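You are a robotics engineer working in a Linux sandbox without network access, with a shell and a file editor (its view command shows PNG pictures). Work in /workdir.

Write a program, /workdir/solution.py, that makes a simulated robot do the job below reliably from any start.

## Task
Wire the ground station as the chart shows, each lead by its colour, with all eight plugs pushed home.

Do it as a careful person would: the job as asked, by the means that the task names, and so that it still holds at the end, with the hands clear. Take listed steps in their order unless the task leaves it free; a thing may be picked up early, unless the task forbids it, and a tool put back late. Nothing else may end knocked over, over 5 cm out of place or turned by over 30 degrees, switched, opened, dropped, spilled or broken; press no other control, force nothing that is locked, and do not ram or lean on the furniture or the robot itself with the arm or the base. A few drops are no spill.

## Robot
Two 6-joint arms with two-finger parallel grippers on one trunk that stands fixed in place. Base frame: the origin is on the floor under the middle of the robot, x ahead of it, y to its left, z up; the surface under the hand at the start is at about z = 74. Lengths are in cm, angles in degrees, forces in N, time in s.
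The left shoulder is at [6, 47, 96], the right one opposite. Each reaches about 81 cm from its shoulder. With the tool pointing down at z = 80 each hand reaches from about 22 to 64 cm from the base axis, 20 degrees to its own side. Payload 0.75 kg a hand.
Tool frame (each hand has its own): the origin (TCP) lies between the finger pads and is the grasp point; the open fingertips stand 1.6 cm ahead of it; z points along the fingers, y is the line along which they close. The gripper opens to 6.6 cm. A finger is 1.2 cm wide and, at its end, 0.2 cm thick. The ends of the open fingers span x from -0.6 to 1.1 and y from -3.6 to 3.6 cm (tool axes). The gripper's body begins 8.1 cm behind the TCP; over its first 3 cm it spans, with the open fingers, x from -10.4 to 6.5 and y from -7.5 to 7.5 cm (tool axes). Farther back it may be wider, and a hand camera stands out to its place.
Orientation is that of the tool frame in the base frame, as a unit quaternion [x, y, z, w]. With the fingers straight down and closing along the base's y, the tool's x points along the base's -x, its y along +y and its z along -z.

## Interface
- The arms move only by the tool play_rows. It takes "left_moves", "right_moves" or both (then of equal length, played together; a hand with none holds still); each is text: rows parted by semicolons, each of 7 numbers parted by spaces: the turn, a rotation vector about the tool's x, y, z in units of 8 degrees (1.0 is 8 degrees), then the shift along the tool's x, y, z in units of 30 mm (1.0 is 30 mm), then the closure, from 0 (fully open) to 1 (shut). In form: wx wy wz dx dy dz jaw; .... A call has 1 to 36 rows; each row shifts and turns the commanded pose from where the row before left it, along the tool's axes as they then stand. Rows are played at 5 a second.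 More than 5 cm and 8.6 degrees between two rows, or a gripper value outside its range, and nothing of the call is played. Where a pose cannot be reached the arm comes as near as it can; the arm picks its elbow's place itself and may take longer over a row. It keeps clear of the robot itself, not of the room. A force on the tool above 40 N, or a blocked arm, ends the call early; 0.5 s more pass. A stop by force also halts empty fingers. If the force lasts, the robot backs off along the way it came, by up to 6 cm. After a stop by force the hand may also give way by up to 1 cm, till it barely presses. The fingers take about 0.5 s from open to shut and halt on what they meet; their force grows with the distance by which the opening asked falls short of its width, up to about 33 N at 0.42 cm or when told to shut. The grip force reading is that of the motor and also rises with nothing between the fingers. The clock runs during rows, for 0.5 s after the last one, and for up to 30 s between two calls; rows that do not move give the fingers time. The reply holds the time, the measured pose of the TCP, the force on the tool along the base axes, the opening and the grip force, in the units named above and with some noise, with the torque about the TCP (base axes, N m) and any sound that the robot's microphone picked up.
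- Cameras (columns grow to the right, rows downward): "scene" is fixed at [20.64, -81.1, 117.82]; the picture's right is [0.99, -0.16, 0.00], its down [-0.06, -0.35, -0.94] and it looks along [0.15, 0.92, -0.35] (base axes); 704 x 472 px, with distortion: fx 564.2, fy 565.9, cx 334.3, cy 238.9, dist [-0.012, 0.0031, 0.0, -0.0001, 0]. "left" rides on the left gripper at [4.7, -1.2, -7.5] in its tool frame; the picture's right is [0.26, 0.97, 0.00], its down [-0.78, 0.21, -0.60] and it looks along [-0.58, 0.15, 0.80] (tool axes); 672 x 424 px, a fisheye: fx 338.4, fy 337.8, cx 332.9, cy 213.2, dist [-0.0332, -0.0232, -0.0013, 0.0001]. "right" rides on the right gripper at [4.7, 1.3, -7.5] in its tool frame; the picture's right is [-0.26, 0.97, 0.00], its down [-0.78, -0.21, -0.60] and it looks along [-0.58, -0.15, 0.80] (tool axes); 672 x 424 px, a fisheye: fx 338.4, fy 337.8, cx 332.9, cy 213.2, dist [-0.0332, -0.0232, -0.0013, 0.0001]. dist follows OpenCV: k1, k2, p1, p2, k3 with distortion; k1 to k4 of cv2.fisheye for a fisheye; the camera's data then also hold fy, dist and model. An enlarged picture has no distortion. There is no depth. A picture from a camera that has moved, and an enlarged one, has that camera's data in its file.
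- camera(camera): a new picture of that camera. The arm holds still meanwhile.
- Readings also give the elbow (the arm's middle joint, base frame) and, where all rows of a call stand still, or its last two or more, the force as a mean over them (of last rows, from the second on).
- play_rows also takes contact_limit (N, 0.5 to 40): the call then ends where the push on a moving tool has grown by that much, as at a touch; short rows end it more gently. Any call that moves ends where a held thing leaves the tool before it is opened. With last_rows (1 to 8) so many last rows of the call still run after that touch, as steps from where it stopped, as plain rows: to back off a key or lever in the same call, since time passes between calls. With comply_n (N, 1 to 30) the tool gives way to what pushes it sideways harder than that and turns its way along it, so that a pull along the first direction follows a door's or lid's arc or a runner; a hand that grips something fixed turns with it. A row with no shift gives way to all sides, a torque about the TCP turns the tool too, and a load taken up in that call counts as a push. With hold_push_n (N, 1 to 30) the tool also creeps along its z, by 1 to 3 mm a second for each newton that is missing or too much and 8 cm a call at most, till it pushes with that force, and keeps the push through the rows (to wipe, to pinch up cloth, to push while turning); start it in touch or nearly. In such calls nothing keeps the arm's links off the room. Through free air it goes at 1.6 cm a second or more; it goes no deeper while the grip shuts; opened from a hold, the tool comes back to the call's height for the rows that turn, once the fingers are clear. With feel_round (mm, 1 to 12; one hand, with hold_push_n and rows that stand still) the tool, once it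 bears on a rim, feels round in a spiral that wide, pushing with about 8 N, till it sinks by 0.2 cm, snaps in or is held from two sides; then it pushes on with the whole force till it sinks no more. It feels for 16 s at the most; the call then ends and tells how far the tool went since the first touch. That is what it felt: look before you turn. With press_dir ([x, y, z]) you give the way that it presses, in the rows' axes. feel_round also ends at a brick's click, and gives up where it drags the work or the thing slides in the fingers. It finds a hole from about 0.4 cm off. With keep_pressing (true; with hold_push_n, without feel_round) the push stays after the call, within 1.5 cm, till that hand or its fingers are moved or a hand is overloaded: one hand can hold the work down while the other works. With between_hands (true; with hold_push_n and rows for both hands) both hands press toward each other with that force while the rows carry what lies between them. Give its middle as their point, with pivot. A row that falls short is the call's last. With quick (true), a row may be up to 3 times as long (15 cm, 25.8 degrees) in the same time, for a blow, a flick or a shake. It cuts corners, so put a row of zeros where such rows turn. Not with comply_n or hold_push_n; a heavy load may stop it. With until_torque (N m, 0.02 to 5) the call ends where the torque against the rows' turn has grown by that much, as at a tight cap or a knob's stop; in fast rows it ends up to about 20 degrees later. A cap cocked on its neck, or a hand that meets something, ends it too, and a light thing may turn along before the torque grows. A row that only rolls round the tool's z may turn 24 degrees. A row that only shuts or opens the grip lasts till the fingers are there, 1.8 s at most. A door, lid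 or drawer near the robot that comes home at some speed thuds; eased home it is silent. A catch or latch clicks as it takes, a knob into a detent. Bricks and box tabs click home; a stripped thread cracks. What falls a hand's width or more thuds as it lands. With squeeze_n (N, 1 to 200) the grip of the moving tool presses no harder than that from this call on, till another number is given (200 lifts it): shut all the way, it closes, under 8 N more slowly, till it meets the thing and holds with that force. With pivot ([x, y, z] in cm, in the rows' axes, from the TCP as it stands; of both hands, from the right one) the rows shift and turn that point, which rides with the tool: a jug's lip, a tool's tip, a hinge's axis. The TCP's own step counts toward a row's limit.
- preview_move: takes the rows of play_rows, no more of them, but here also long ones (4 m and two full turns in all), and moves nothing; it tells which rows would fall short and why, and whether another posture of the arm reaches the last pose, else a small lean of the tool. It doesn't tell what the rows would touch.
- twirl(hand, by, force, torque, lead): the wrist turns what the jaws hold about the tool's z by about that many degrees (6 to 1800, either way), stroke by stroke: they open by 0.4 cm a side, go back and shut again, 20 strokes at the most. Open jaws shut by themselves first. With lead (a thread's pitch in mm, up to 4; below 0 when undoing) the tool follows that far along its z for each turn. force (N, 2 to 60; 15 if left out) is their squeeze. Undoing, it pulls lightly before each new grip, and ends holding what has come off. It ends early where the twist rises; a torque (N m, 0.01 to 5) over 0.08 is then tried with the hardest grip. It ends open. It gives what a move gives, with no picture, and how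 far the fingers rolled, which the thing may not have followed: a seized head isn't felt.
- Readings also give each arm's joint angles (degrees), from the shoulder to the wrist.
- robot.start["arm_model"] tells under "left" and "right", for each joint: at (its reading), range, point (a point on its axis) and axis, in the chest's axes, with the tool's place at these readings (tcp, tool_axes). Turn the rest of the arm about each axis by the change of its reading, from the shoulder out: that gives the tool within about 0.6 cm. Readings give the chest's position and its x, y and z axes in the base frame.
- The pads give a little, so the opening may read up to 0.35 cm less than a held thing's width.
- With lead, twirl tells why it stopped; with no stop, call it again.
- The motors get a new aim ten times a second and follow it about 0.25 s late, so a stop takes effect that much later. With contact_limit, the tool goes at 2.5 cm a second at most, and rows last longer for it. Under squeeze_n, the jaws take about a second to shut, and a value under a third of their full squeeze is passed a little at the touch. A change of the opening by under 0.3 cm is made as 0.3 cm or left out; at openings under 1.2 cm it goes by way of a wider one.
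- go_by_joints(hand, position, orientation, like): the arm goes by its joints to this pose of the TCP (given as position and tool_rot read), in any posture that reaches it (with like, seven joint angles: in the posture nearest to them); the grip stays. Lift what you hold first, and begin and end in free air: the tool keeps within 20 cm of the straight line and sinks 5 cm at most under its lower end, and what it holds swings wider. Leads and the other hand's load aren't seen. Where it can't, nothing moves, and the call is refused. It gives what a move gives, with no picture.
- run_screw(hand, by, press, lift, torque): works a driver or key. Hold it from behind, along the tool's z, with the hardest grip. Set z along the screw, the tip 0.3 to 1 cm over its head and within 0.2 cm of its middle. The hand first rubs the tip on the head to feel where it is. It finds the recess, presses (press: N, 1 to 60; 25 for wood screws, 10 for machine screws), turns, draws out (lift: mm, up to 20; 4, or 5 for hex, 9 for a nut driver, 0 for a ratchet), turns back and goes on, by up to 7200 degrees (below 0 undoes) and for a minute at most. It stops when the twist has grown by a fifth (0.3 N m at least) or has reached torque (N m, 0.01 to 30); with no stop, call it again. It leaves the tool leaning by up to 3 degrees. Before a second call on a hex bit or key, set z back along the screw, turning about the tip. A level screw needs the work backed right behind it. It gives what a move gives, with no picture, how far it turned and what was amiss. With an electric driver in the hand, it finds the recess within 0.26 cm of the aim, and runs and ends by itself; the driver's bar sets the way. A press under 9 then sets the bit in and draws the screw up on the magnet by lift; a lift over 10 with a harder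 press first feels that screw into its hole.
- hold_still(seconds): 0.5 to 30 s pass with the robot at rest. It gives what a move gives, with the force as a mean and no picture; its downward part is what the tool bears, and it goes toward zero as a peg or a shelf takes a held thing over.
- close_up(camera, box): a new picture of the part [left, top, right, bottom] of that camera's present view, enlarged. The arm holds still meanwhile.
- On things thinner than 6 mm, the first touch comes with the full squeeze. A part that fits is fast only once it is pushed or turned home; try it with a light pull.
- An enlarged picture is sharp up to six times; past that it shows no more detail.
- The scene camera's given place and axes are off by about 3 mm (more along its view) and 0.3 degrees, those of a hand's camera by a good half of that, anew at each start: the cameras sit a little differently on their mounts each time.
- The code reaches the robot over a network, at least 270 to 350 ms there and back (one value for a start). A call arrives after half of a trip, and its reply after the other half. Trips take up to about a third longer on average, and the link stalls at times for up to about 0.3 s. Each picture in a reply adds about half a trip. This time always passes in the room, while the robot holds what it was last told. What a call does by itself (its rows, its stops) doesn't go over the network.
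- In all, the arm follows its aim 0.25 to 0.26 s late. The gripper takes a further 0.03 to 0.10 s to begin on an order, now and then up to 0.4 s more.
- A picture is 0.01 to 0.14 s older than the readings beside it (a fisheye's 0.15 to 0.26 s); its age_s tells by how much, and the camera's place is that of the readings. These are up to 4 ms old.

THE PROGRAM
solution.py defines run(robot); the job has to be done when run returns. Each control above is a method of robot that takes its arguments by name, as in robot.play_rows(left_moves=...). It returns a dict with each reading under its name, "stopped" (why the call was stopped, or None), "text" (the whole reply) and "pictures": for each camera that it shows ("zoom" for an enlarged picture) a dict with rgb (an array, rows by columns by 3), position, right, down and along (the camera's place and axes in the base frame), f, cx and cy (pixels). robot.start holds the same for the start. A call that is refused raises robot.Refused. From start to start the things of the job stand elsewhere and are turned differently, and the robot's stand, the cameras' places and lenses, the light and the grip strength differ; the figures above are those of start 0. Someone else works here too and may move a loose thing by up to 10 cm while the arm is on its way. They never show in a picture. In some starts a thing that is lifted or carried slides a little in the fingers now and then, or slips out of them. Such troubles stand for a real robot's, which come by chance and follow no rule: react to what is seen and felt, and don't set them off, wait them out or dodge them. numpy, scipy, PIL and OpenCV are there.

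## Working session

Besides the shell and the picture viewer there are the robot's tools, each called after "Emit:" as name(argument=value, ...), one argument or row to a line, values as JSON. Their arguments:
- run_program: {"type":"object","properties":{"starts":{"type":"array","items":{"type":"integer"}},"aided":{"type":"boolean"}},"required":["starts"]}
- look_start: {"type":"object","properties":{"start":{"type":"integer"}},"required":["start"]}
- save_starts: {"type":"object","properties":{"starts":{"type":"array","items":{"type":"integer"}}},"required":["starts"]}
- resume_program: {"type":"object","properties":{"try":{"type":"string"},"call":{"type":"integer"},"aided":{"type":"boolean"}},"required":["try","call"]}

Start 0 reads:
t: 0.0
left_position: [33.91, 10.1, 103.17]
left_tool_rot: [0.002, 1.0, 0.009, -0.007]
left_ft_force: [0.6, -0.5, 0.1]
left_moment: [0.02, 0.01, 0.0]
left_width: 6.59
left_grip_force: 0.1
left_joint angles: [52.9, 22.0, 0.0, 65.0, 0.1, 94.2, 52.7]
left_elbow: [16.1, 33.6, 121.59]
right_position: [32.0, -14.98, 106.51]
right_tool_rot: [-0.003, 1.0, -0.008, -0.007]
right_ft_force: [1.2, 0.6, -0.7]
right_moment: [0.05, -0.03, 0.0]
right_width: 6.59
right_grip_force: 0.1
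right_joint angles: [50.9, 11.4, 0.0, 74.3, 0.0, 95.5, 50.6]
right_elbow: [13.39, -37.88, 124.22]
chest position: [0.0, -0.0, 95.99]
chest axes: [[1.0, 0.0, 0.0], [0.0, 1.0, 0.0], [0.0, 0.0, 1.0]]
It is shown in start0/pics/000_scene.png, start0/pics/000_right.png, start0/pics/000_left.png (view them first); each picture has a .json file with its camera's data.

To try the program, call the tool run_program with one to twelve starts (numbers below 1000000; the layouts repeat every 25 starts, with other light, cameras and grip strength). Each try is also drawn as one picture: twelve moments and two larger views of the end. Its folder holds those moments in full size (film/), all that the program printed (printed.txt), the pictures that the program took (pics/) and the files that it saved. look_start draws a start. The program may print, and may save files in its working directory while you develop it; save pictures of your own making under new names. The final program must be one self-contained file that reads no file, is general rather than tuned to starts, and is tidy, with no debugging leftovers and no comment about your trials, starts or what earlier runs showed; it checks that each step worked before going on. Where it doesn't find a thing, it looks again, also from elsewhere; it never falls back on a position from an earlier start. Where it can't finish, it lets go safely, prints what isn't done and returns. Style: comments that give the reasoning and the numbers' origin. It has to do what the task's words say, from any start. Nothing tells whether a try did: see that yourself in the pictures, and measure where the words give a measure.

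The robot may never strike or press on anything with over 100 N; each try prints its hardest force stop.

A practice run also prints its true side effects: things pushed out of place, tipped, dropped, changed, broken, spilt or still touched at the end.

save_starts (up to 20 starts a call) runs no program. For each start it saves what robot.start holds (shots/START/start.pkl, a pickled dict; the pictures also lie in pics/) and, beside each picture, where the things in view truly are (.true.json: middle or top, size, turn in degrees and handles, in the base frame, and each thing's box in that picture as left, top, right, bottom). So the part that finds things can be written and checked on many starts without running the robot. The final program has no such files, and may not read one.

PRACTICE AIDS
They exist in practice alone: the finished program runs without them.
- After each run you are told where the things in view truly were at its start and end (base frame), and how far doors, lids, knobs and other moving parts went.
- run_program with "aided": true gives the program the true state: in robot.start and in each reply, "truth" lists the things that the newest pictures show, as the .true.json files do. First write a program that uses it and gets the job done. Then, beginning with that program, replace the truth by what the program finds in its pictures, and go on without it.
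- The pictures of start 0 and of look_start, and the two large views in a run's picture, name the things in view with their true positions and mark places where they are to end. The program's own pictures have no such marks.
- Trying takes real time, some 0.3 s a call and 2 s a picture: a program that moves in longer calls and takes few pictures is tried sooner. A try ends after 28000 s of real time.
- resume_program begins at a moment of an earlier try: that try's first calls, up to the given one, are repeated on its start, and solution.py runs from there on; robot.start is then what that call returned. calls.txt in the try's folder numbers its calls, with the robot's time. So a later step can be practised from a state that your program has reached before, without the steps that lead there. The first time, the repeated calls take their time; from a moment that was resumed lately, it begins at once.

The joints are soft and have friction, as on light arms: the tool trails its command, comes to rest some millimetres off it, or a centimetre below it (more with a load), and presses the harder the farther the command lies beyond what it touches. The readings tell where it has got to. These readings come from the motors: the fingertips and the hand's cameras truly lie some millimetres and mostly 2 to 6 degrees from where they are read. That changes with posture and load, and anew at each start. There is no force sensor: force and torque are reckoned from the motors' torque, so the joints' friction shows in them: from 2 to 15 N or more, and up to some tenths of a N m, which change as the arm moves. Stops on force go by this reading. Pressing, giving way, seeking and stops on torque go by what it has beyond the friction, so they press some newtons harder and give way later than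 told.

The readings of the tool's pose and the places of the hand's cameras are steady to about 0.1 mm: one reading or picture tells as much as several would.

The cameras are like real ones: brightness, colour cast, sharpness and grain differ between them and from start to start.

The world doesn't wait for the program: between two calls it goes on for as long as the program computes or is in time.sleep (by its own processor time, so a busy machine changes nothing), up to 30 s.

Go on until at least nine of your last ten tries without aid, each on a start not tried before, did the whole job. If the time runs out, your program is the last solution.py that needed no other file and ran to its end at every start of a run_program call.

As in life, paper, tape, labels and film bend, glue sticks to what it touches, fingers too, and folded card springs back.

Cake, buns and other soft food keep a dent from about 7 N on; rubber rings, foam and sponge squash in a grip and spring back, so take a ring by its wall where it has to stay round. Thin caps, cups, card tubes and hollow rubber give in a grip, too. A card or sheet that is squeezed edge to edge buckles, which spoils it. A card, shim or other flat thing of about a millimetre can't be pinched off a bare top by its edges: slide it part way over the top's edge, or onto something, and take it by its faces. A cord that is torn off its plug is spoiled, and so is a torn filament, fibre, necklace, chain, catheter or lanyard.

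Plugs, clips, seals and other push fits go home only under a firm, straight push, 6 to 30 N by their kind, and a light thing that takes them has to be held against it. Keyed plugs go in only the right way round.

```bash
cd /workdir; ls -laR . | head -50; cat start0/pics/*.json; nproc; free -g; python3 --version; pip list 2>/dev/null
```

```text
.:
total 16
drwxr-xr-x  4 agent agent 4096 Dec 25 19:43 .
drwxr-xr-x 22 root  root  4096 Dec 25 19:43 ..
drwxr-xr-x  2 agent agent 4096 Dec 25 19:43 pics
drwxr-xr-x  3 agent agent 4096 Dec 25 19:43 start0

./pics:
total 8
drwxr-xr-x 2 agent agent 4096 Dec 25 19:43 .
drwxr-xr-x 4 agent agent 4096 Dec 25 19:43 ..

./start0:
total 12
drwxr-xr-x 3 agent agent 4096 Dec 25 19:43 .
drwxr-xr-x 4 agent agent 4096 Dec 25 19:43 ..
drwxr-xr-x 2 agent agent 4096 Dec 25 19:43 pics

./start0/pics:
total 1348
drwxr-xr-x 2 agent agent   4096 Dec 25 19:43 .
drwxr-xr-x 3 agent agent   4096 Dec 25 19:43 ..
-rw-r--r-- 1 agent agent    273 Jan  1  1970 000_left.json
-rw-r--r-- 1 agent agent 407652 Jan  1  1970 000_left.png
-rw-r--r-- 1 agent agent    276 Jan  1  1970 000_right.json
-rw-r--r-- 1 agent agent 406309 Jan  1  1970 000_right.png
-rw-r--r-- 1 agent agent    271 Jan  1  1970 000_scene.json
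-rw-r--r-- 1 agent agent 538886 Jan  1  1970 000_scene.png
{"position": [29.18, 8.74, 110.77], "right": [-0.2527, 0.9673, 0.0188], "down": [0.7842, 0.1933, 0.5897], "along": [0.5667, 0.1638, -0.8075], "f": 338.4, "cx": 332.9, "cy": 213.2, "fy": 337.8, "dist": [-0.0332, -0.0232, -0.0013, 0.0001], "model": "fisheye", "age_s": 0.184}{"position": [27.37, -13.61, 114.11], "right": [0.2508, 0.9678, -0.0198], "down": [0.7842, -0.1912, 0.5903], "along": [0.5675, -0.1636, -0.807], "f": 338.4, "cx": 332.9, "cy": 213.2, "fy": 337.8, "dist": [-0.0332, -0.0232, -0.0013, 0.0001], "model": "fisheye", "age_s": 0.167}{"position": [20.64, -81.1, 117.82], "right": [0.9875, -0.1575, 0.0], "down": [-0.0553, -0.3469, -0.9363], "along": [0.1474, 0.9246, -0.3513], "f": 564.2, "cx": 334.3, "cy": 238.9, "fy": 565.9, "dist": [-0.012, 0.0031, 0.0, -0.0001, 0], "model": "radial", "age_s": 0.061}2
               total        used        free      shared  buff/cache   available
Mem:               3           0           3           0           0           3
Swap:              0           0           0
Python 3.13.15
```

View /workdir/start0/pics/000_scene.png

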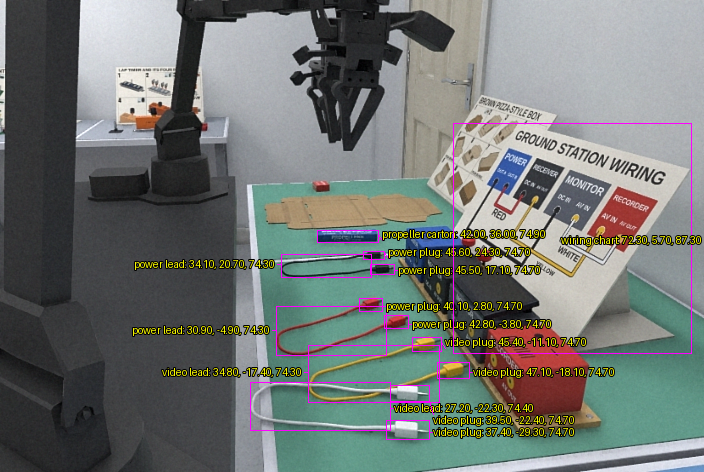

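View /workdir/start0/pics/000_right.png

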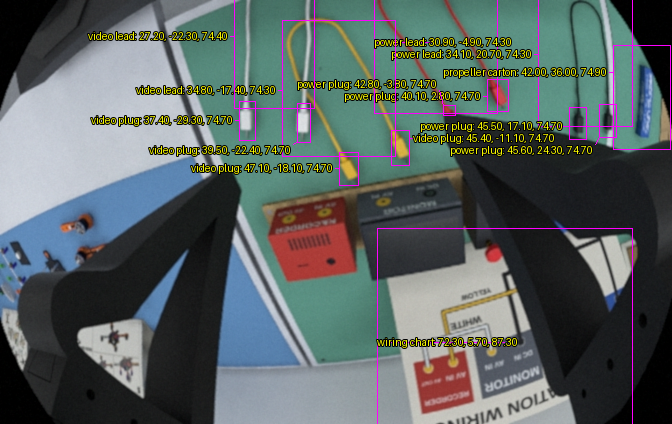

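View /workdir/start0/pics/000_left.png

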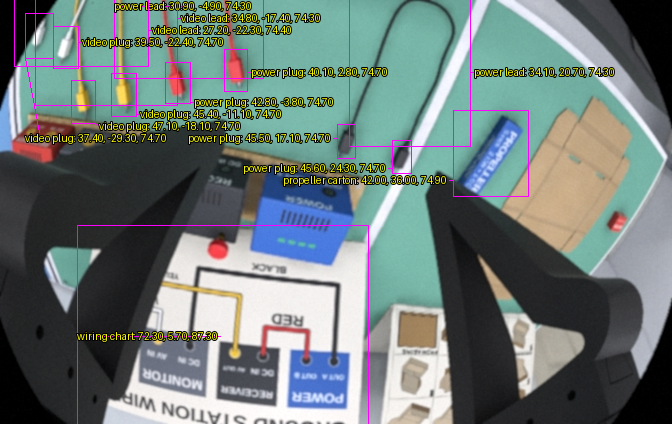

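Emit:
save_starts(
  starts=[0,1,2,3,4,5,6,7,8,9,10,11],
)

```text
shots/0: start.pkl, pics/000_scene.true.json, pics/000_right.true.json, pics/000_left.true.json
shots/1: start.pkl, pics/000_scene.true.json, pics/000_right.true.json, pics/000_left.true.json
shots/2: start.pkl, pics/000_scene.true.json, pics/000_right.true.json, pics/000_left.true.json
shots/3: start.pkl, pics/000_scene.true.json, pics/000_right.true.json, pics/000_left.true.json
shots/4: start.pkl, pics/000_scene.true.json, pics/000_right.true.json, pics/000_left.true.json
shots/5: start.pkl, pics/000_scene.true.json, pics/000_right.true.json, pics/000_left.true.json
shots/6: start.pkl, pics/000_scene.true.json, pics/000_right.true.json, pics/000_left.true.json
shots/7: start.pkl, pics/000_scene.true.json, pics/000_right.true.json, pics/000_left.true.json
shots/8: start.pkl, pics/000_scene.true.json, pics/000_right.true.json, pics/000_left.true.json
shots/9: start.pkl, pics/000_scene.true.json, pics/000_right.true.json, pics/000_left.true.json
shots/10: start.pkl, pics/000_scene.true.json, pics/000_right.true.json, pics/000_left.true.json
shots/11: start.pkl, pics/000_scene.true.json, pics/000_right.true.json, pics/000_left.true.json
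```

```bash
cd /workdir; ls shots/0 shots/0/pics; python3 -c "
import json
for c in ['scene','right','left']:
    d=json.load(open(f'shots/0/pics/000_{c}.true.json'))
    print(c, type(d))
    for t in d: print(json.dumps(t))
"; python3 -c "
import pickle
s=pickle.load(open('/workdir/shots/0/start.pkl','rb'))
for k,v in s.items():
    if k=='pictures':
        for c,p in v.items(): print(c,{a:(b if a!='rgb' else b.shape) for a,b in p.items()})
    else: print(k,repr(v))
"
```

```text
shots/0:
pics
start.pkl

shots/0/pics:
000_left.json
000_left.png
000_left.true.json
000_right.json
000_right.png
000_right.true.json
000_scene.json
000_scene.png
000_scene.true.json
scene <class 'dict'>
"time_s"
"things"
right <class 'dict'>
"time_s"
"things"
left <class 'dict'>
"time_s"
"things"
stopped None
text 't: 0.0\nleft_position: [33.91, 10.1, 103.17]\nleft_tool_rot: [0.002, 1.0, 0.009, -0.007]\nleft_ft_force: [0.6, -0.5, 0.1]\nleft_moment: [0.02, 0.01, 0.0]\nleft_width: 6.59\nleft_grip_force: 0.1\nleft_joint angles: [52.9, 22.0, 0.0, 65.0, 0.1, 94.2, 52.7]\nleft_elbow: [16.1, 33.6, 121.59]\nright_position: [32.0, -14.98, 106.51]\nright_tool_rot: [-0.003, 1.0, -0.008, -0.007]\nright_ft_force: [1.2, 0.6, -0.7]\nright_moment: [0.05, -0.03, 0.0]\nright_width: 6.59\nright_grip_force: 0.1\nright_joint angles: [50.9, 11.4, 0.0, 74.3, 0.0, 95.5, 50.6]\nright_elbow: [13.39, -37.88, 124.22]\nchest position: [0.0, -0.0, 95.99]\nchest axes: [[1.0, 0.0, 0.0], [0.0, 1.0, 0.0], [0.0, 0.0, 1.0]]'
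t 0.0
left_position [33.91, 10.1, 103.17]
left_tool_rot [0.002, 1.0, 0.009, -0.007]
left_ft_force [0.6, -0.5, 0.1]
left_moment [0.02, 0.01, 0.0]
left_width 6.59
left_grip_force 0.1
left_joint angles [52.9, 22.0, 0.0, 65.0, 0.1, 94.2, 52.7]
left_elbow [16.1, 33.6, 121.59]
right_position [32.0, -14.98, 106.51]
right_tool_rot [-0.003, 1.0, -0.008, -0.007]
right_ft_force [1.2, 0.6, -0.7]
right_moment [0.05, -0.03, 0.0]
right_width 6.59
right_grip_force 0.1
right_joint angles [50.9, 11.4, 0.0, 74.3, 0.0, 95.5, 50.6]
right_elbow [13.39, -37.88, 124.22]
chest position [0.0, -0.0, 95.99]
chest axes [[1.0, 0.0, 0.0], [0.0, 1.0, 0.0], [0.0, 0.0, 1.0]]
scene {'position': array([ 20.64, -81.1 , 117.82]), 'right': array([ 0.9875, -0.1575,  0.    ]), 'down': array([-0.0553, -0.3469, -0.9363]), 'along': array([ 0.1474,  0.9246, -0.3513]), 'f': 564.2, 'cx': 334.3, 'cy': 238.9, 'fy': 565.9, 'dist': array([-0.012 ,  0.0031,  0.    , -0.0001,  0.    ]), 'model': 'radial', 'age_s': 0.061, 'rgb': (472, 704, 3)}
right {'position': array([ 27.37, -13.61, 114.11]), 'right': array([ 0.2508,  0.9678, -0.0198]), 'down': array([ 0.7842, -0.1912,  0.5903]), 'along': array([ 0.5675, -0.1636, -0.807 ]), 'f': 338.4, 'cx': 332.9, 'cy': 213.2, 'fy': 337.8, 'dist': array([-0.0332, -0.0232, -0.0013,  0.0001]), 'model': 'fisheye', 'age_s': 0.167, 'rgb': (424, 672, 3)}
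left {'position': array([ 29.18,   8.74, 110.77]), 'right': array([-0.2527,  0.9673,  0.0188]), 'down': array([0.7842, 0.1933, 0.5897]), 'along': array([ 0.5667,  0.1638, -0.8075]), 'f': 338.4, 'cx': 332.9, 'cy': 213.2, 'fy': 337.8, 'dist': array([-0.0332, -0.0232, -0.0013,  0.0001]), 'model': 'fisheye', 'age_s': 0.184, 'rgb': (424, 672, 3)}
arm_model {'left': {'at': [52.89, 22.02, 0.0, 65.02, 0.06, 94.24, 52.66], 'range': [[-175.0, 175.0], [-104.0, 70.0], [0.0, 0.0], [2.0, 178.0], [-175.0, 175.0], [-105.0, 126.0], [-175.0, 175.0]], 'point': [[6.0, 47.0, -4.8], [6.0, 47.0, 0.0], [6.0, 47.0, 0.0], [16.12, 33.63, 25.58], [28.17, 17.7, 26.61], [34.2, 9.73, 27.13], [34.05, 9.92, 16.65]], 'axis': [[0.0, 0.0, -1.0], [0.7975, 0.6034, 0.0], [0.0, 0.0, 0.0], [0.7975, 0.6034, 0.0], [-0.6026, 0.7964, -0.0516], [0.7975, 0.6033, -0.001], [0.0143, -0.0173, 0.9997]], 'slides': [False, False, False, False, False, False, False], 'tcp': [33.92, 10.08, 7.16], 'tool_axes': [[-0.9999, 0.0031, 0.0136], [0.0033, 0.9998, 0.0172], [-0.0135, 0.0173, -0.9998]]}, 'right': {'at': [50.91, 11.38, 0.0, 74.35, 0.04, 95.49, 50.57], 'range': [[-175.0, 175.0], [-104.0, 70.0], [0.0, 0.0], [2.0, 178.0], [-175.0, 175.0], [-105.0, 126.0], [-175.0, 175.0]], 'point': [[6.0, -47.0, -4.81], [6.0, -47.0, 0.0], [6.0, -47.0, 0.0], [13.42, -37.87, 28.23], [25.99, -22.39, 29.72], [32.28, -14.65, 30.47], [32.14, -14.82, 20.0]], 'axis': [[0.0, 0.0, 1.0], [-0.7761, 0.6306, 0.0], [0.0, 0.0, 0.0], [-0.7761, 0.6306, 0.0], [0.6288, 0.774, 0.0745], [-0.7761, 0.6306, 0.0006], [-0.0139, -0.0161, -0.9998]], 'slides': [False, False, False, False, False, False, False], 'tcp': [32.01, -14.98, 10.5], 'tool_axes': [[-0.9999, -0.0051, 0.0131], [-0.0053, 0.9999, -0.016], [-0.0131, -0.0161, -0.9998]]}}
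```

Emit:
save_starts(
  starts=[12,13,14,15,16,17,18,19,20,21,22,23,24],
)

```text
shots/12: start.pkl, pics/000_scene.true.json, pics/000_right.true.json, pics/000_left.true.json
shots/13: start.pkl, pics/000_scene.true.json, pics/000_right.true.json, pics/000_left.true.json
shots/14: start.pkl, pics/000_scene.true.json, pics/000_right.true.json, pics/000_left.true.json
shots/15: start.pkl, pics/000_scene.true.json, pics/000_right.true.json, pics/000_left.true.json
shots/16: start.pkl, pics/000_scene.true.json, pics/000_right.true.json, pics/000_left.true.json
shots/17: start.pkl, pics/000_scene.true.json, pics/000_right.true.json, pics/000_left.true.json
shots/18: start.pkl, pics/000_scene.true.json, pics/000_right.true.json, pics/000_left.true.json
shots/19: start.pkl, pics/000_scene.true.json, pics/000_right.true.json, pics/000_left.true.json
shots/20: start.pkl, pics/000_scene.true.json, pics/000_right.true.json, pics/000_left.true.json
shots/21: start.pkl, pics/000_scene.true.json, pics/000_right.true.json, pics/000_left.true.json
shots/22: start.pkl, pics/000_scene.true.json, pics/000_right.true.json, pics/000_left.true.json
shots/23: start.pkl, pics/000_scene.true.json, pics/000_right.true.json, pics/000_left.true.json
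shots/24: start.pkl, pics/000_scene.true.json, pics/000_right.true.json, pics/000_left.true.json
```

```bash
cd /workdir; python3 -c "
import json
for c in ['scene','right']:
    d=json.load(open(f'shots/0/pics/000_{c}.true.json'))
    print(c)
    for t in d['things']: print(json.dumps(t))
"; python3 -c "
import cv2,numpy as np
for k in range(0,25,6):
    ims=[cv2.imread(f'shots/{i}/pics/000_scene.png') for i in range(k,min(k+6,25))]
    ims=[cv2.resize(i,(704,472)) for i in ims]
    while len(ims)<6: ims.append(ims[0]*0)
    cv2.imwrite(f'/workdir/pics/m{k}.png',np.vstack([np.hstack(ims[0:2]),np.hstack(ims[2:4]),np.hstack(ims[4:6])]))
"
```

```text
scene
{"name": "power lead", "centre": [30.9, -4.9, 74.3], "corners": [[38.0, 1.9, 74.7], [24.0, -4.3, 74.2], [25.4, -9.9, 74.2], [40.7, -4.7, 74.7]], "top_z": 74.7, "box": [276, 306, 386, 355]}
{"name": "power plug", "centre": [40.1, 2.8, 74.7], "size": [1.4, 1.4, 4.4], "yaw": -68.0, "tilt": 90, "foot_top_z": [74.0, 75.4], "box": [359, 298, 382, 311]}
{"name": "power plug", "centre": [42.8, -3.8, 74.7], "size": [1.4, 1.4, 4.4], "yaw": -68.0, "tilt": 90, "foot_top_z": [74.0, 75.4], "box": [384, 315, 408, 328]}
{"name": "power lead", "centre": [34.1, 20.7, 74.3], "corners": [[43.3, 24.3, 74.7], [27.2, 23.2, 74.2], [27.0, 18.1, 74.2], [43.3, 17.1, 74.7]], "top_z": 74.7, "box": [281, 254, 371, 277]}
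{"name": "power plug", "centre": [45.6, 24.3, 74.7], "size": [1.4, 1.4, 4.4], "yaw": -90.0, "tilt": 90, "foot_top_z": [74.0, 75.4], "box": [363, 251, 384, 259]}
{"name": "power plug", "centre": [45.5, 17.1, 74.7], "size": [1.4, 1.4, 4.4], "yaw": -90.0, "tilt": 90, "foot_top_z": [74.0, 75.4], "box": [370, 264, 394, 274]}
{"name": "video lead", "centre": [34.8, -17.4, 74.3], "corners": [[43.0, -11.7, 74.7], [27.9, -16.2, 74.2], [28.4, -21.1, 74.2], [44.6, -18.7, 74.7]], "top_z": 74.7, "box": [308, 345, 439, 402]}
{"name": "video plug", "centre": [45.4, -11.1, 74.7], "size": [1.4, 1.4, 4.8], "yaw": -76.0, "tilt": 90, "foot_top_z": [74.0, 75.4], "box": [412, 337, 441, 351]}
{"name": "video plug", "centre": [47.1, -18.1, 74.7], "size": [1.4, 1.4, 4.8], "yaw": -76.0, "tilt": 90, "foot_top_z": [74.0, 75.4], "box": [437, 362, 469, 378]}
{"name": "video lead", "centre": [27.2, -22.3, 74.4], "corners": [[21.4, -17.9, 74.4], [19.8, -22.8, 74.2], [35.0, -28.5, 74.7], [37.1, -21.6, 74.7]], "top_z": 74.7, "box": [250, 382, 390, 430]}
{"name": "video plug", "centre": [39.5, -22.4, 74.7], "size": [1.4, 1.4, 4.8], "yaw": -107.0, "tilt": 90, "foot_top_z": [74.0, 75.4], "box": [390, 385, 429, 401]}
{"name": "video plug", "centre": [37.4, -29.3, 74.7], "size": [1.4, 1.4, 4.8], "yaw": -107.0, "tilt": 90, "foot_top_z": [74.0, 75.4], "box": [386, 420, 429, 439]}
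{"name": "propeller carton", "centre": [42.0, 36.0, 74.9], "size": [13.2, 3.2, 1.8], "yaw": -6.0, "tilt": 0, "foot_top_z": [74.0, 75.8], "box": [317, 230, 378, 242]}
{"name": "wiring chart", "centre": [72.3, 5.7, 87.3], "size": [42.0, 19.3, 26.5], "yaw": -84.0, "tilt": 0, "foot_top_z": [74.0, 100.5], "box": [453, 123, 691, 353]}
right
{"name": "power lead", "centre": [30.9, -4.9, 74.3], "corners": [[38.0, 1.9, 74.7], [24.0, -4.3, 74.2], [25.4, -9.9, 74.2], [40.7, -4.7, 74.7]], "top_z": 74.7, "box": [374, -30, 497, 113]}
{"name": "power plug", "centre": [40.1, 2.8, 74.7], "size": [1.4, 1.4, 4.4], "yaw": -68.0, "tilt": 90, "foot_top_z": [74.0, 75.4], "box": [487, 79, 508, 111]}
{"name": "power plug", "centre": [42.8, -3.8, 74.7], "size": [1.4, 1.4, 4.4], "yaw": -68.0, "tilt": 90, "foot_top_z": [74.0, 75.4], "box": [443, 105, 455, 115]}
{"name": "power lead", "centre": [34.1, 20.7, 74.3], "corners": [[43.3, 24.3, 74.7], [27.2, 23.2, 74.2], [27.0, 18.1, 74.2], [43.3, 17.1, 74.7]], "top_z": 74.7, "box": [538, -21, 632, 126]}
{"name": "power plug", "centre": [45.6, 24.3, 74.7], "size": [1.4, 1.4, 4.4], "yaw": -90.0, "tilt": 90, "foot_top_z": [74.0, 75.4], "box": [599, 104, 616, 137]}
{"name": "power plug", "centre": [45.5, 17.1, 74.7], "size": [1.4, 1.4, 4.4], "yaw": -90.0, "tilt": 90, "foot_top_z": [74.0, 75.4], "box": [569, 107, 586, 139]}
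{"name": "video lead", "centre": [34.8, -17.4, 74.3], "corners": [[43.0, -11.7, 74.7], [27.9, -16.2, 74.2], [28.4, -21.1, 74.2], [44.6, -18.7, 74.7]], "top_z": 74.7, "box": [282, 20, 395, 156]}
{"name": "video plug", "centre": [45.4, -11.1, 74.7], "size": [1.4, 1.4, 4.8], "yaw": -76.0, "tilt": 90, "foot_top_z": [74.0, 75.4], "box": [391, 130, 409, 165]}
{"name": "video plug", "centre": [47.1, -18.1, 74.7], "size": [1.4, 1.4, 4.8], "yaw": -76.0, "tilt": 90, "foot_top_z": [74.0, 75.4], "box": [339, 152, 358, 185]}
{"name": "video lead", "centre": [27.2, -22.3, 74.4], "corners": [[21.4, -17.9, 74.4], [19.8, -22.8, 74.2], [35.0, -28.5, 74.7], [37.1, -21.6, 74.7]], "top_z": 74.7, "box": [234, -34, 314, 108]}
{"name": "video plug", "centre": [39.5, -22.4, 74.7], "size": [1.4, 1.4, 4.8], "yaw": -107.0, "tilt": 90, "foot_top_z": [74.0, 75.4], "box": [297, 103, 310, 142]}
{"name": "video plug", "centre": [37.4, -29.3, 74.7], "size": [1.4, 1.4, 4.8], "yaw": -107.0, "tilt": 90, "foot_top_z": [74.0, 75.4], "box": [239, 101, 255, 140]}
{"name": "propeller carton", "centre": [42.0, 36.0, 74.9], "size": [13.2, 3.2, 1.8], "yaw": -6.0, "tilt": 0, "foot_top_z": [74.0, 75.8], "box": [613, 45, 670, 149]}
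{"name": "wiring chart", "centre": [72.3, 5.7, 87.3], "size": [42.0, 19.3, 26.5], "yaw": -84.0, "tilt": 0, "foot_top_z": [74.0, 100.5], "box": [377, 228, 632, 451]}
```

View /workdir/pics/m0.png

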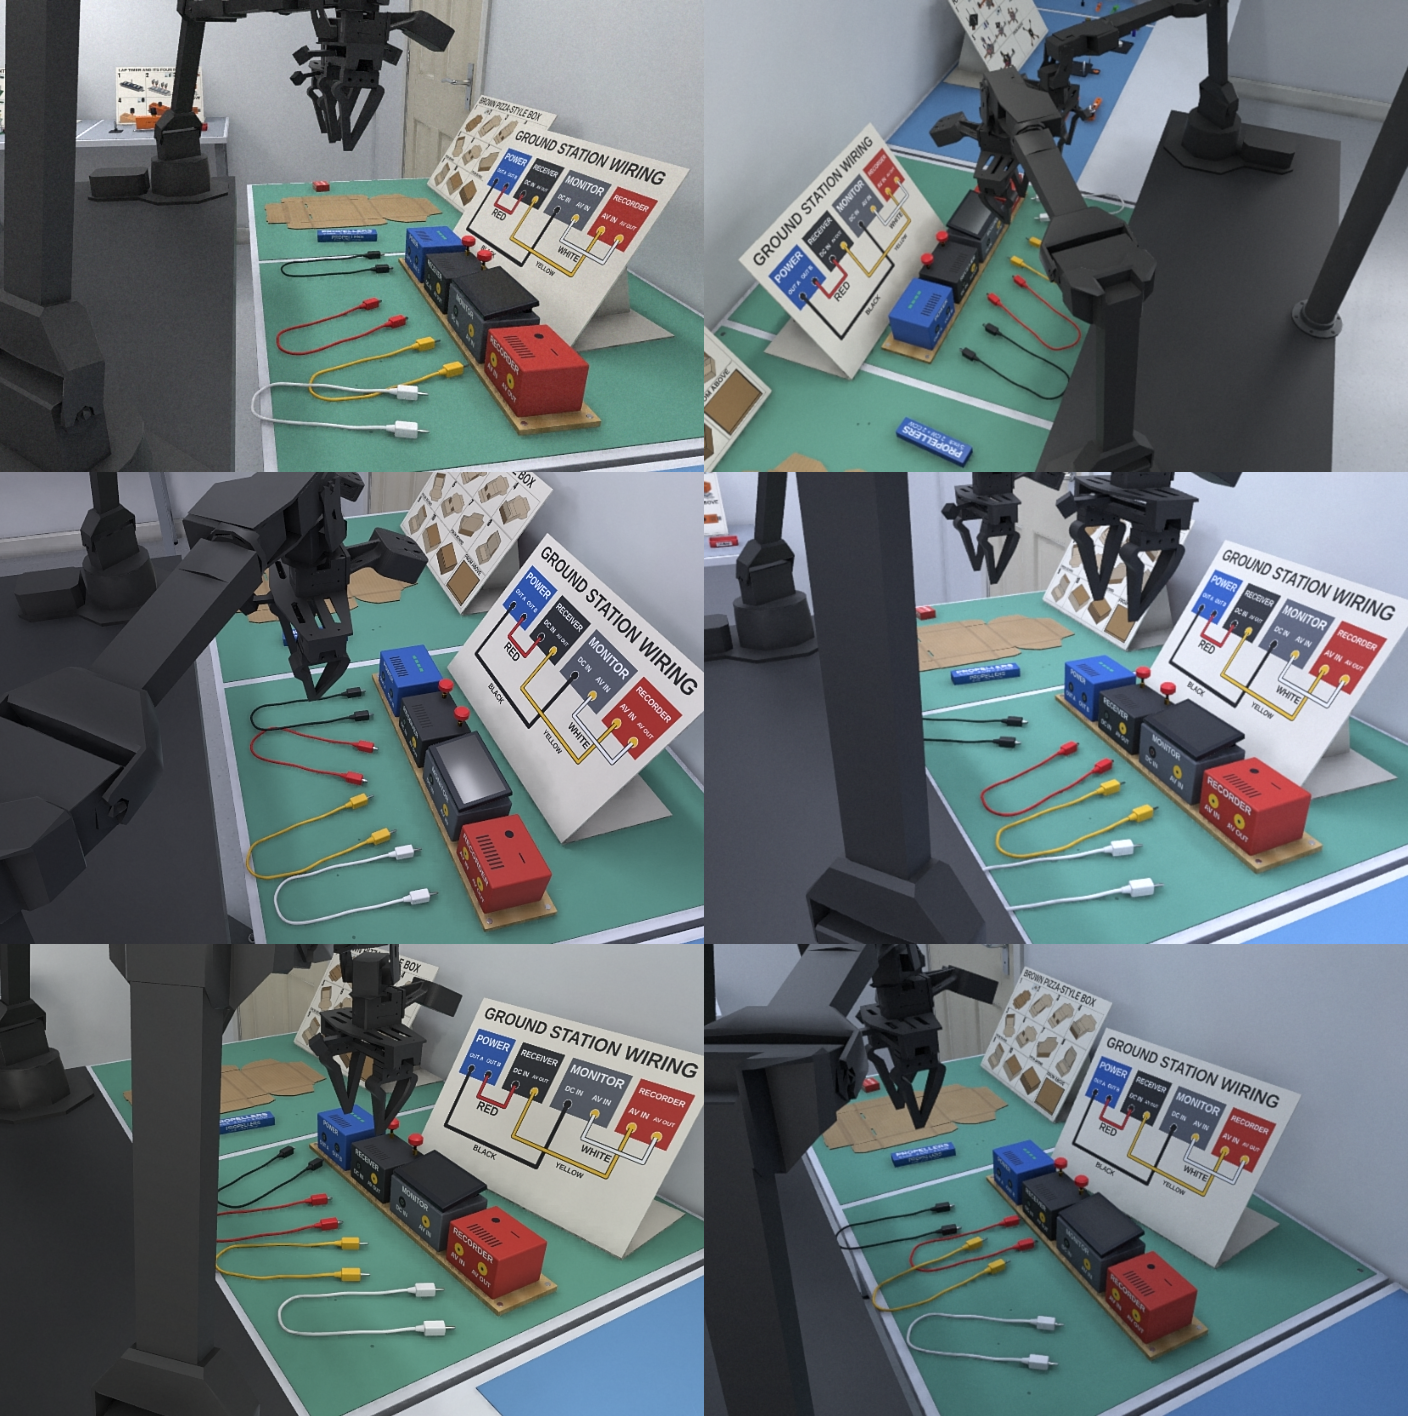

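```bash
cd /workdir; python3 -c "
import cv2,numpy as np
ims=[]
for i in range(6,25):
    im=cv2.imread(f'shots/{i}/pics/000_scene.png'); im=cv2.resize(im,(470,315),interpolation=cv2.INTER_AREA); cv2.putText(im,str(i),(5,25),0,0.9,(0,255,255),2); ims.append(im)
ims.append(ims[0]*0)
cv2.imwrite('pics/m_all.png',np.vstack([np.hstack(ims[k:k+4]) for k in range(0,20,4)]))
"
python3 - <<'E'
import json,pickle,numpy as np
for i in range(25):
    th={}
    for c in ['scene','right','left']:
        for t in json.load(open(f'/workdir/shots/{i}/pics/000_{c}.true.json'))['things']:
            th[(t['name'],tuple(t.get('centre',[])))]=t
    s=pickle.load(open(f'/workdir/shots/{i}/start.pkl','rb'))
    pl=sorted([t for t in th.values() if 'plug' in t['name']],key=lambda t:-t['centre'][1])
    ch=[t for t in th.values() if 'chart' in t['name']]
    print(i,' '.join(f"{t['name'][0]}({t['centre'][0]:.0f},{t['centre'][1]:.0f},{t['yaw']+90:.0f})" for t in pl),'z',pl[0]['centre'][2], [(c['centre'][:2],c['yaw']+90) for c in ch], set(t['name'] for t in th.values())-{'power plug','video plug','power lead','video lead','wiring chart'})
    print('    ',s['left_position'],s['right_position'],s['chest position'],s['arm_model']['left']['point'][1],s['scene']['position'],s['left']['rgb'].shape,s['left']['f'],s['left']['model'],s['scene']['rgb'].shape)
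E
```

```text
0 p(46,24,0) p(46,17,0) p(40,3,22) p(43,-4,22) v(45,-11,14) v(47,-18,14) v(40,-22,-17) v(37,-29,-17) z 74.7 [([72.3, 5.7], 6.0)] {'propeller carton'}Traceback (most recent call last):
  File "<stdin>", line 11, in <module>
KeyError: 'scene'
```

View /workdir/pics/m_all.png

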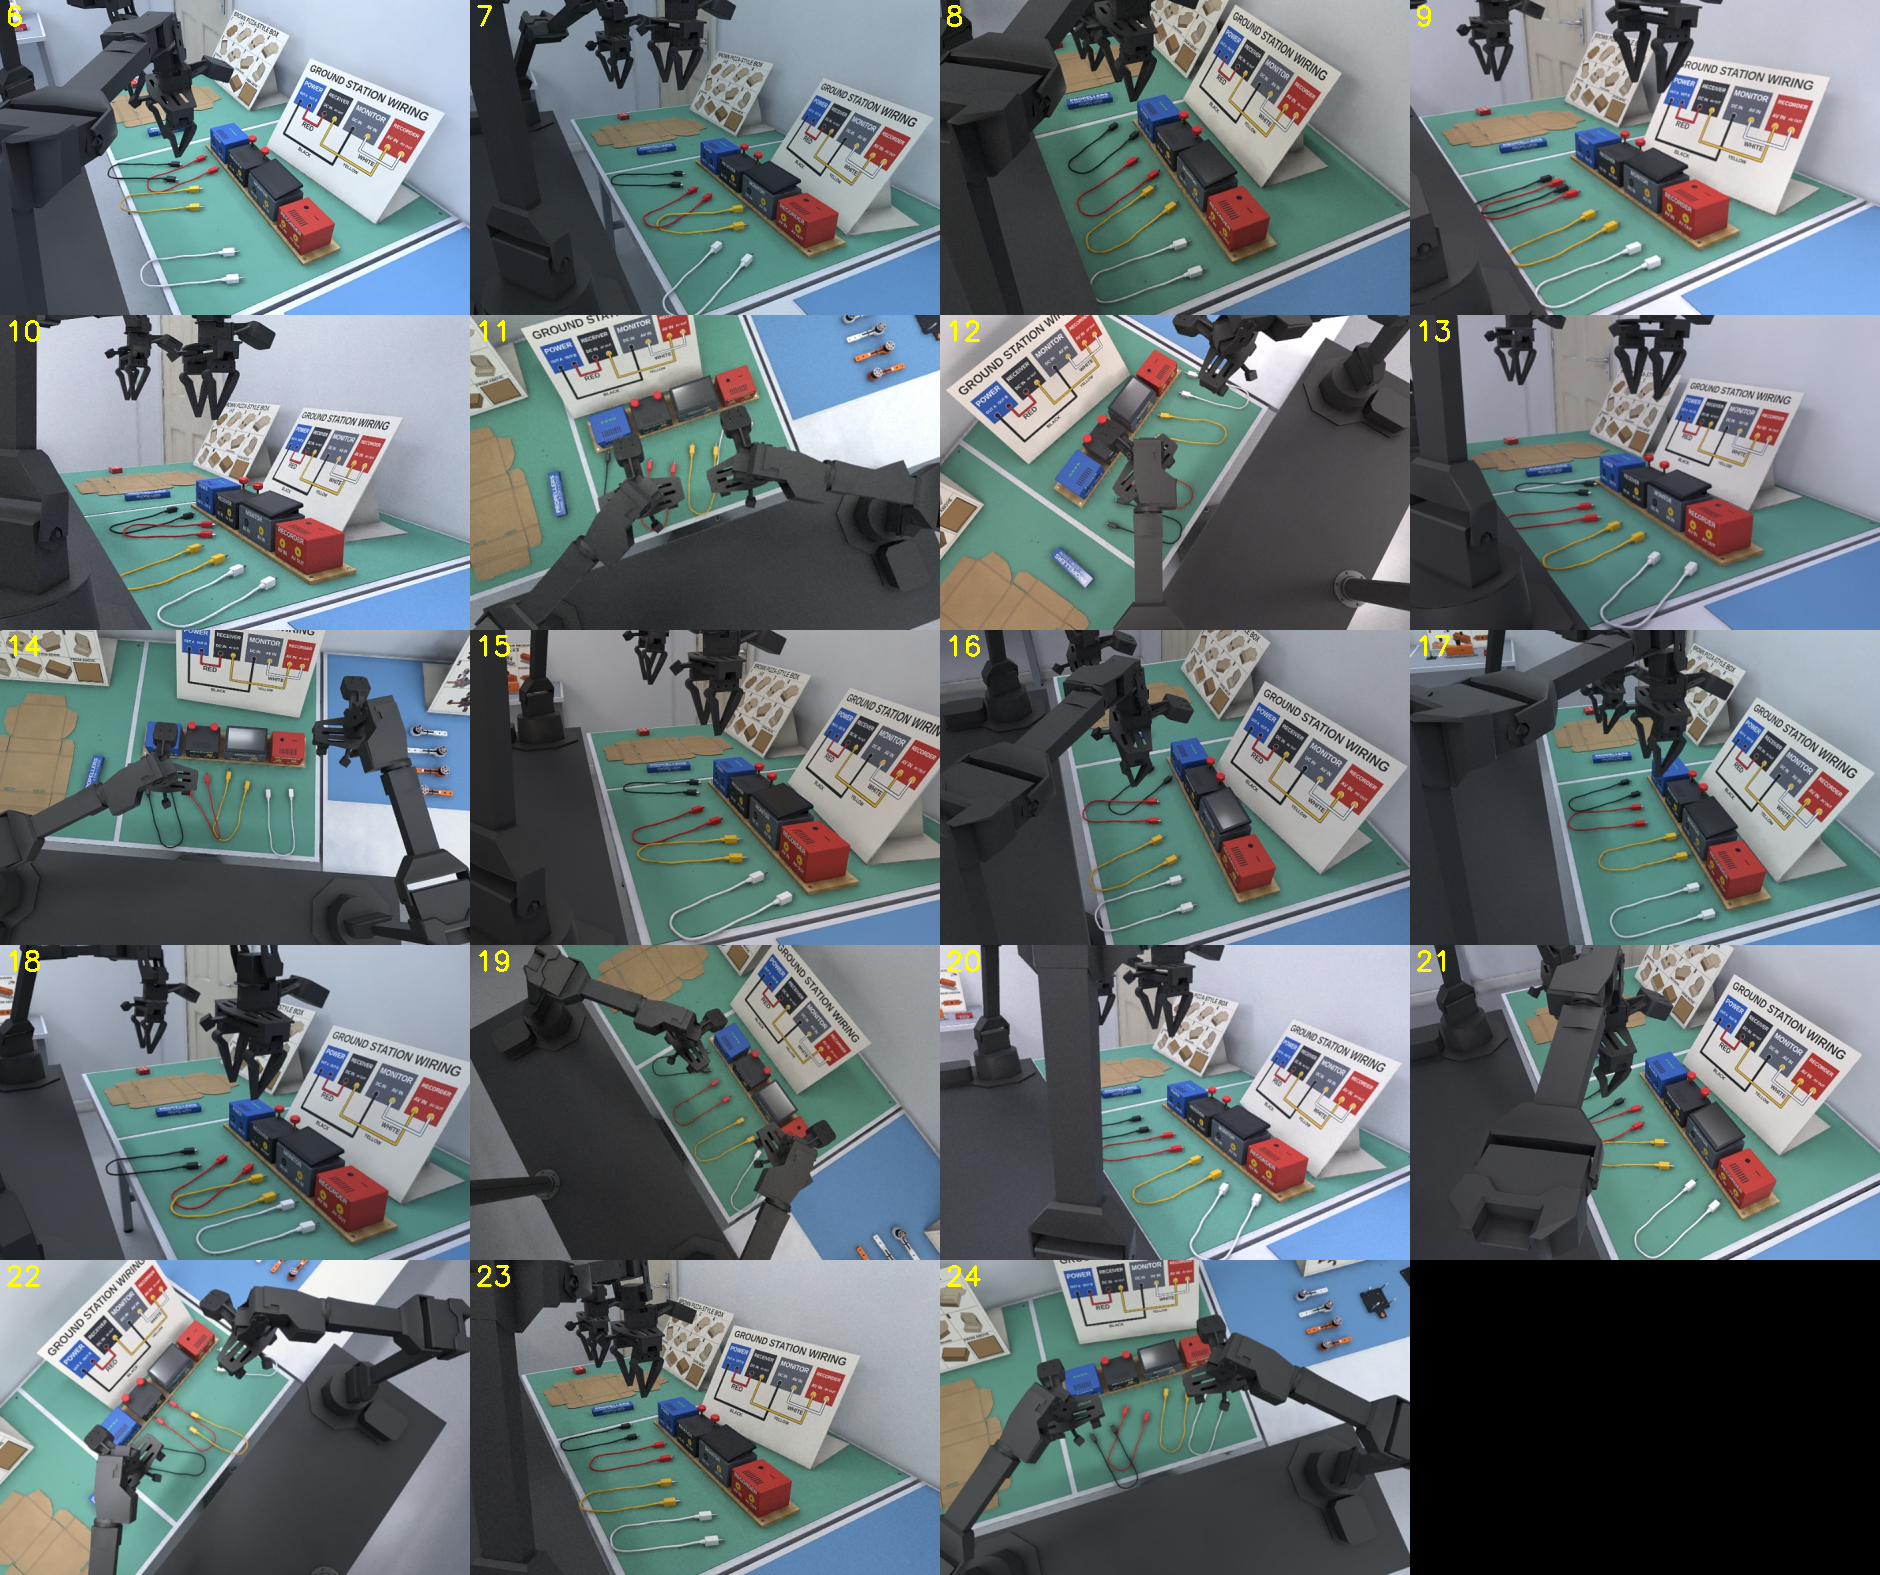

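```bash
cd /workdir; python3 - <<'E'
import json,pickle,numpy as np
for i in range(25):
    th={}
    for c in ['scene','right','left']:
        for t in json.load(open(f'/workdir/shots/{i}/pics/000_{c}.true.json'))['things']:
            th[(t['name'],tuple(t.get('centre',[])))]=t
    s=pickle.load(open(f'/workdir/shots/{i}/start.pkl','rb'))
    pl=sorted([t for t in th.values() if 'plug' in t['name']],key=lambda t:-t['centre'][1])
    ch=[t for t in th.values() if 'chart' in t['name']]
    print(i,' '.join(f"{t['name'][0]}({t['centre'][0]:.0f},{t['centre'][1]:.0f},{t['yaw']+90:.0f})" for t in pl),'z',pl[0]['centre'][2], [(c['centre'][:2],c['yaw']+90) for c in ch], set(t['name'] for t in th.values())-{'power plug','video plug','power lead','video lead','wiring chart','propeller carton'})
    P=s['pictures']
    print('    ',s['left_position'],s['right_position'],s['arm_model']['left']['point'][1],P['scene']['position'],P['left']['rgb'].shape,P['left']['f'],P['left']['model'])
E
```

```text
0 p(46,24,0) p(46,17,0) p(40,3,22) p(43,-4,22) v(45,-11,14) v(47,-18,14) v(40,-22,-17) v(37,-29,-17) z 74.7 [([72.3, 5.7], 6.0)] set()
     [33.91, 10.1, 103.17] [32.0, -14.98, 106.51] [6.0, 47.0, 0.0] [ 20.64 -81.1  117.82] (424, 672, 3) 338.4 fisheye
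1 p(39,22,-15) p(37,15,-15) p(40,8,-26) p(36,2,-26) v(39,-4,-14) v(38,-11,-14) v(38,-19,26) v(41,-26,26) z 74.7 [([66.6, 13.6], 0.0)] set()
     [31.04, 17.08, 110.36] [32.93, -12.65, 100.06] [6.0, 47.0, 0.0] [  1.85  88.24 174.74] (424, 672, 3) 338.4 fisheye
2 p(45,17,-1) p(45,11,-4) p(44,4,-30) p(40,-3,-31) v(40,-7,11) v(41,-14,11) v(44,-18,-2) v(44,-25,-2) z 74.7 [] {'brown pizza-style box right front ear'}
     [32.58, 13.78, 105.13] [31.39, -16.39, 109.82] [6.0, 47.0, 0.0] [ 22.65 -63.96 150.17] (424, 672, 3) 338.4 fisheye
3 p(39,15,-33) p(36,9,-33) p(43,3,18) p(46,-4,18) v(44,-9,6) v(44,-16,6) v(38,-21,-14) v(36,-28,-14) z 74.7 [] set()
     [33.54, 11.04, 102.49] [34.57, -23.59, 106.93] [6.0, 47.0, 0.0] [  1.3  -75.18 124.27] (424, 672, 3) 338.4 fisheye
4 p(45,21,21) p(48,14,21) p(42,3,-15) p(41,-4,-16) v(41,-10,-30) v(38,-16,-30) v(45,-24,-27) v(41,-30,-27) z 74.7 [] set()
     [27.88, 7.78, 104.97] [37.46, -18.31, 100.09] [6.0, 47.0, 0.0] [  1.92 -74.   129.38] (424, 672, 3) 338.4 fisheye
5 p(38,16,-12) p(37,9,-12) p(48,6,-7) v(39,3,6) p(47,-2,-7) v(40,-4,6) v(41,-19,-37) v(37,-25,-37) z 74.7 [] set()
     [33.48, 11.5, 104.45] [26.25, -12.21, 109.49] [6.0, 47.0, 0.0] [  9.67 -72.67 137.29] (424, 672, 3) 338.4 fisheye
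6 p(43,21,-29) p(51,20,10) p(39,14,-30) p(52,13,7) v(44,7,-19) v(41,1,-21) v(42,-16,-20) v(40,-23,-20) z 74.7 [] set()
     [31.89, 15.36, 103.13] [32.89, -12.83, 104.59] [6.0, 47.0, 0.0] [ 16.25 -66.9  139.47] (424, 672, 3) 338.4 fisheye
7 p(46,5,-28) p(43,-1,-29) p(46,-6,22) p(48,-11,29) v(52,-20,-12) v(48,-26,-12) v(40,-31,28) v(43,-37,28) z 74.7 [] set()
     [28.88, 0.76, 105.91] [33.7, -24.8, 109.44] [6.0, 47.0, 0.0] [  8.01 -86.38 122.07] (424, 672, 3) 338.4 fisheye
8 p(39,21,30) p(43,15,30) p(38,5,23) p(41,-2,23) v(38,-6,20) v(40,-13,20) v(38,-23,-3) v(38,-30,-3) z 74.7 [([72.0, 4.7], -1.0)] {'brown pizza-style box right side', 'brown pizza-style box right front ear'}
     [33.11, 12.22, 100.03] [29.97, -18.87, 111.0] [6.0, 47.0, 0.0] [ 11.96 -73.33 142.78] (424, 672, 3) 338.4 fisheye
9 p(39,1,7) p(40,-2,4) p(40,-6,7) p(40,-10,4) v(39,-20,14) v(41,-27,10) v(40,-35,1) v(41,-41,0) z 74.7 [] set()
     [28.84, -0.29, 102.22] [39.75, -40.61, 106.11] [6.0, 47.0, 0.0] [  4.42 -90.31 118.03] (424, 672, 3) 338.4 fisheye
10 p(44,19,15) p(46,12,14) p(47,4,-28) p(44,-2,-30) v(38,-9,16) v(40,-16,16) v(41,-22,19) v(44,-28,19) z 74.7 [] set()
     [32.9, 13.14, 105.07] [35.72, -21.72, 103.6] [6.0, 47.0, 0.0] [  7.16 -84.37 107.1 ] (424, 672, 3) 338.4 fisheye
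11 p(48,19,-22) p(45,12,-22) p(41,7,-27) p(38,1,-27) v(42,-6,-23) v(39,-13,-23) v(48,-20,-40) v(43,-26,-40) z 74.7 [] set()
     [27.75, 8.23, 106.91] [26.07, -12.5, 107.46] [6.0, 47.0, 0.0] [ 21.15   0.24 177.39] (424, 672, 3) 338.4 fisheye
12 p(40,20,15) p(42,14,15) p(43,8,8) p(44,1,8) v(43,-9,27) v(46,-16,26) v(45,-25,17) v(47,-32,17) z 74.7 [] set()
     [34.29, 8.39, 99.96] [31.46, -16.18, 110.54] [6.0, 47.0, 0.0] [ 21.91  20.21 174.46] (424, 672, 3) 338.4 fisheye
13 p(48,15,-37) p(43,9,-37) p(40,0,-14) p(38,-7,-14) v(41,-13,15) v(43,-20,14) v(41,-29,30) v(44,-35,29) z 74.7 [] set()
     [27.96, 7.44, 104.71] [38.42, -29.46, 105.47] [6.0, 47.0, 0.0] [  2.36 -87.38 112.56] (424, 672, 3) 338.4 fisheye
14 p(38,13,21) p(41,7,21) p(40,0,11) p(44,-5,101) v(46,-12,-6) v(43,-18,-11) v(41,-25,6) v(42,-32,6) z 74.7 [] set()
     [35.08, 3.6, 99.86] [43.32, -35.98, 107.07] [6.0, 47.0, 0.0] [ 15.77 -12.17 175.75] (424, 672, 3) 338.4 fisheye
15 p(46,22,-22) p(43,16,-22) p(42,5,17) p(44,-2,17) v(44,-11,-14) v(43,-18,-14) v(44,-25,15) v(46,-32,15) z 74.7 [] set()
     [32.75, 13.36, 105.6] [36.11, -20.97, 103.07] [6.0, 47.0, 0.0] [ 14.34 -81.62 118.81] (424, 672, 3) 338.4 fisheye
16 p(44,17,33) p(47,11,32) p(40,4,-18) p(39,-3,-19) v(38,-9,13) v(40,-16,12) v(39,-22,1) v(39,-29,1) z 74.7 [] set()
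     [27.5, 9.19, 106.24] [32.31, -14.35, 103.16] [6.0, 47.0, 0.0] [ 21.82 -68.25 150.3 ] (424, 672, 3) 338.4 fisheye
17 p(42,20,11) p(44,13,11) p(42,7,-9) p(41,-0,-9) v(47,-7,0) v(47,-15,-1) v(46,-24,1) v(46,-31,1) z 74.7 [] set()
     [34.23, 8.62, 99.99] [35.4, -22.18, 107.68] [6.0, 47.0, 0.0] [ 17.46 -72.13 137.23] (424, 672, 3) 338.4 fisheye
18 p(41,1,-14) p(47,-6,29) p(39,-6,-14) p(50,-12,29) v(50,-17,-1) v(49,-24,2) v(51,-28,-3) v(51,-35,-3) z 74.7 [] {'brown pizza-style box right side', 'brown pizza-style box right back ear', 'brown pizza-style box right front ear'}
     [34.64, 6.72, 99.91] [37.46, -35.69, 104.1] [6.0, 47.0, 0.0] [ 10.7  -85.24 122.68] (424, 672, 3) 338.4 fisheye
19 p(46,13,-26) p(43,6,-26) p(43,1,0) p(43,-6,0) v(43,-15,-5) v(42,-22,-5) v(42,-28,24) v(45,-34,24) z 74.7 [([74.3, 3.0], 1.0)] {'brown pizza-style box right side', 'brown pizza-style box right front ear'}
     [34.71, 6.2, 99.95] [37.91, -28.5, 104.43] [6.0, 47.0, 0.0] [ 21.37 -20.44 179.69] (424, 672, 3) 338.4 fisheye
20 p(39,16,-7) p(38,9,-7) p(43,3,-11) p(41,-4,-11) v(43,-10,8) v(44,-18,8) v(42,-23,33) v(46,-29,33) z 74.7 [] set()
     [27.05, 10.35, 106.94] [30.68, -17.62, 110.38] [6.0, 47.0, 0.0] [ 9.0000e-02 -7.5760e+01  1.2583e+02] (424, 672, 3) 338.4 fisheye
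21 p(38,20,14) p(40,13,14) p(43,8,-3) p(40,2,10) v(43,-5,-26) v(41,-12,-28) v(44,-19,17) v(46,-26,17) z 74.7 [] set()
     [26.69, 11.32, 106.81] [25.92, -12.92, 110.05] [6.0, 47.0, 0.0] [ 11.11 -58.59 152.26] (424, 672, 3) 338.4 fisheye
22 p(41,9,29) p(45,2,29) p(47,-6,3) v(37,-11,5) p(48,-13,3) v(40,-15,13) v(43,-33,31) v(47,-39,31) z 74.7 [] {'brown pizza-style box right side', 'brown pizza-style box right back ear', 'brown pizza-style box right front ear'}
     [34.93, 5.24, 99.93] [31.02, -28.17, 111.66] [6.0, 47.0, 0.0] [ 18.64  -4.72 173.85] (424, 672, 3) 338.4 fisheye
23 p(42,23,-6) p(41,16,-6) p(46,8,-12) p(44,1,-12) v(40,-9,-19) v(38,-16,-19) v(42,-23,-21) v(39,-30,-21) z 74.7 [] {'brown pizza-style box right side', 'brown pizza-style box right front ear'}
     [32.69, 13.52, 100.13] [31.81, -15.39, 103.5] [6.0, 47.0, 0.0] [  8.32 -77.04 129.04] (424, 672, 3) 338.4 fisheye
24 p(37,16,14) p(38,9,11) p(43,4,-33) p(39,-2,-33) v(45,-11,-24) v(42,-18,-24) v(40,-23,-36) v(36,-29,-36) z 74.7 [] set()
     [32.83, 13.24, 105.8] [30.61, -17.81, 110.35] [6.0, 47.0, 0.0] [ 14.    -0.85 175.63] (424, 672, 3) 338.4 fisheye
```

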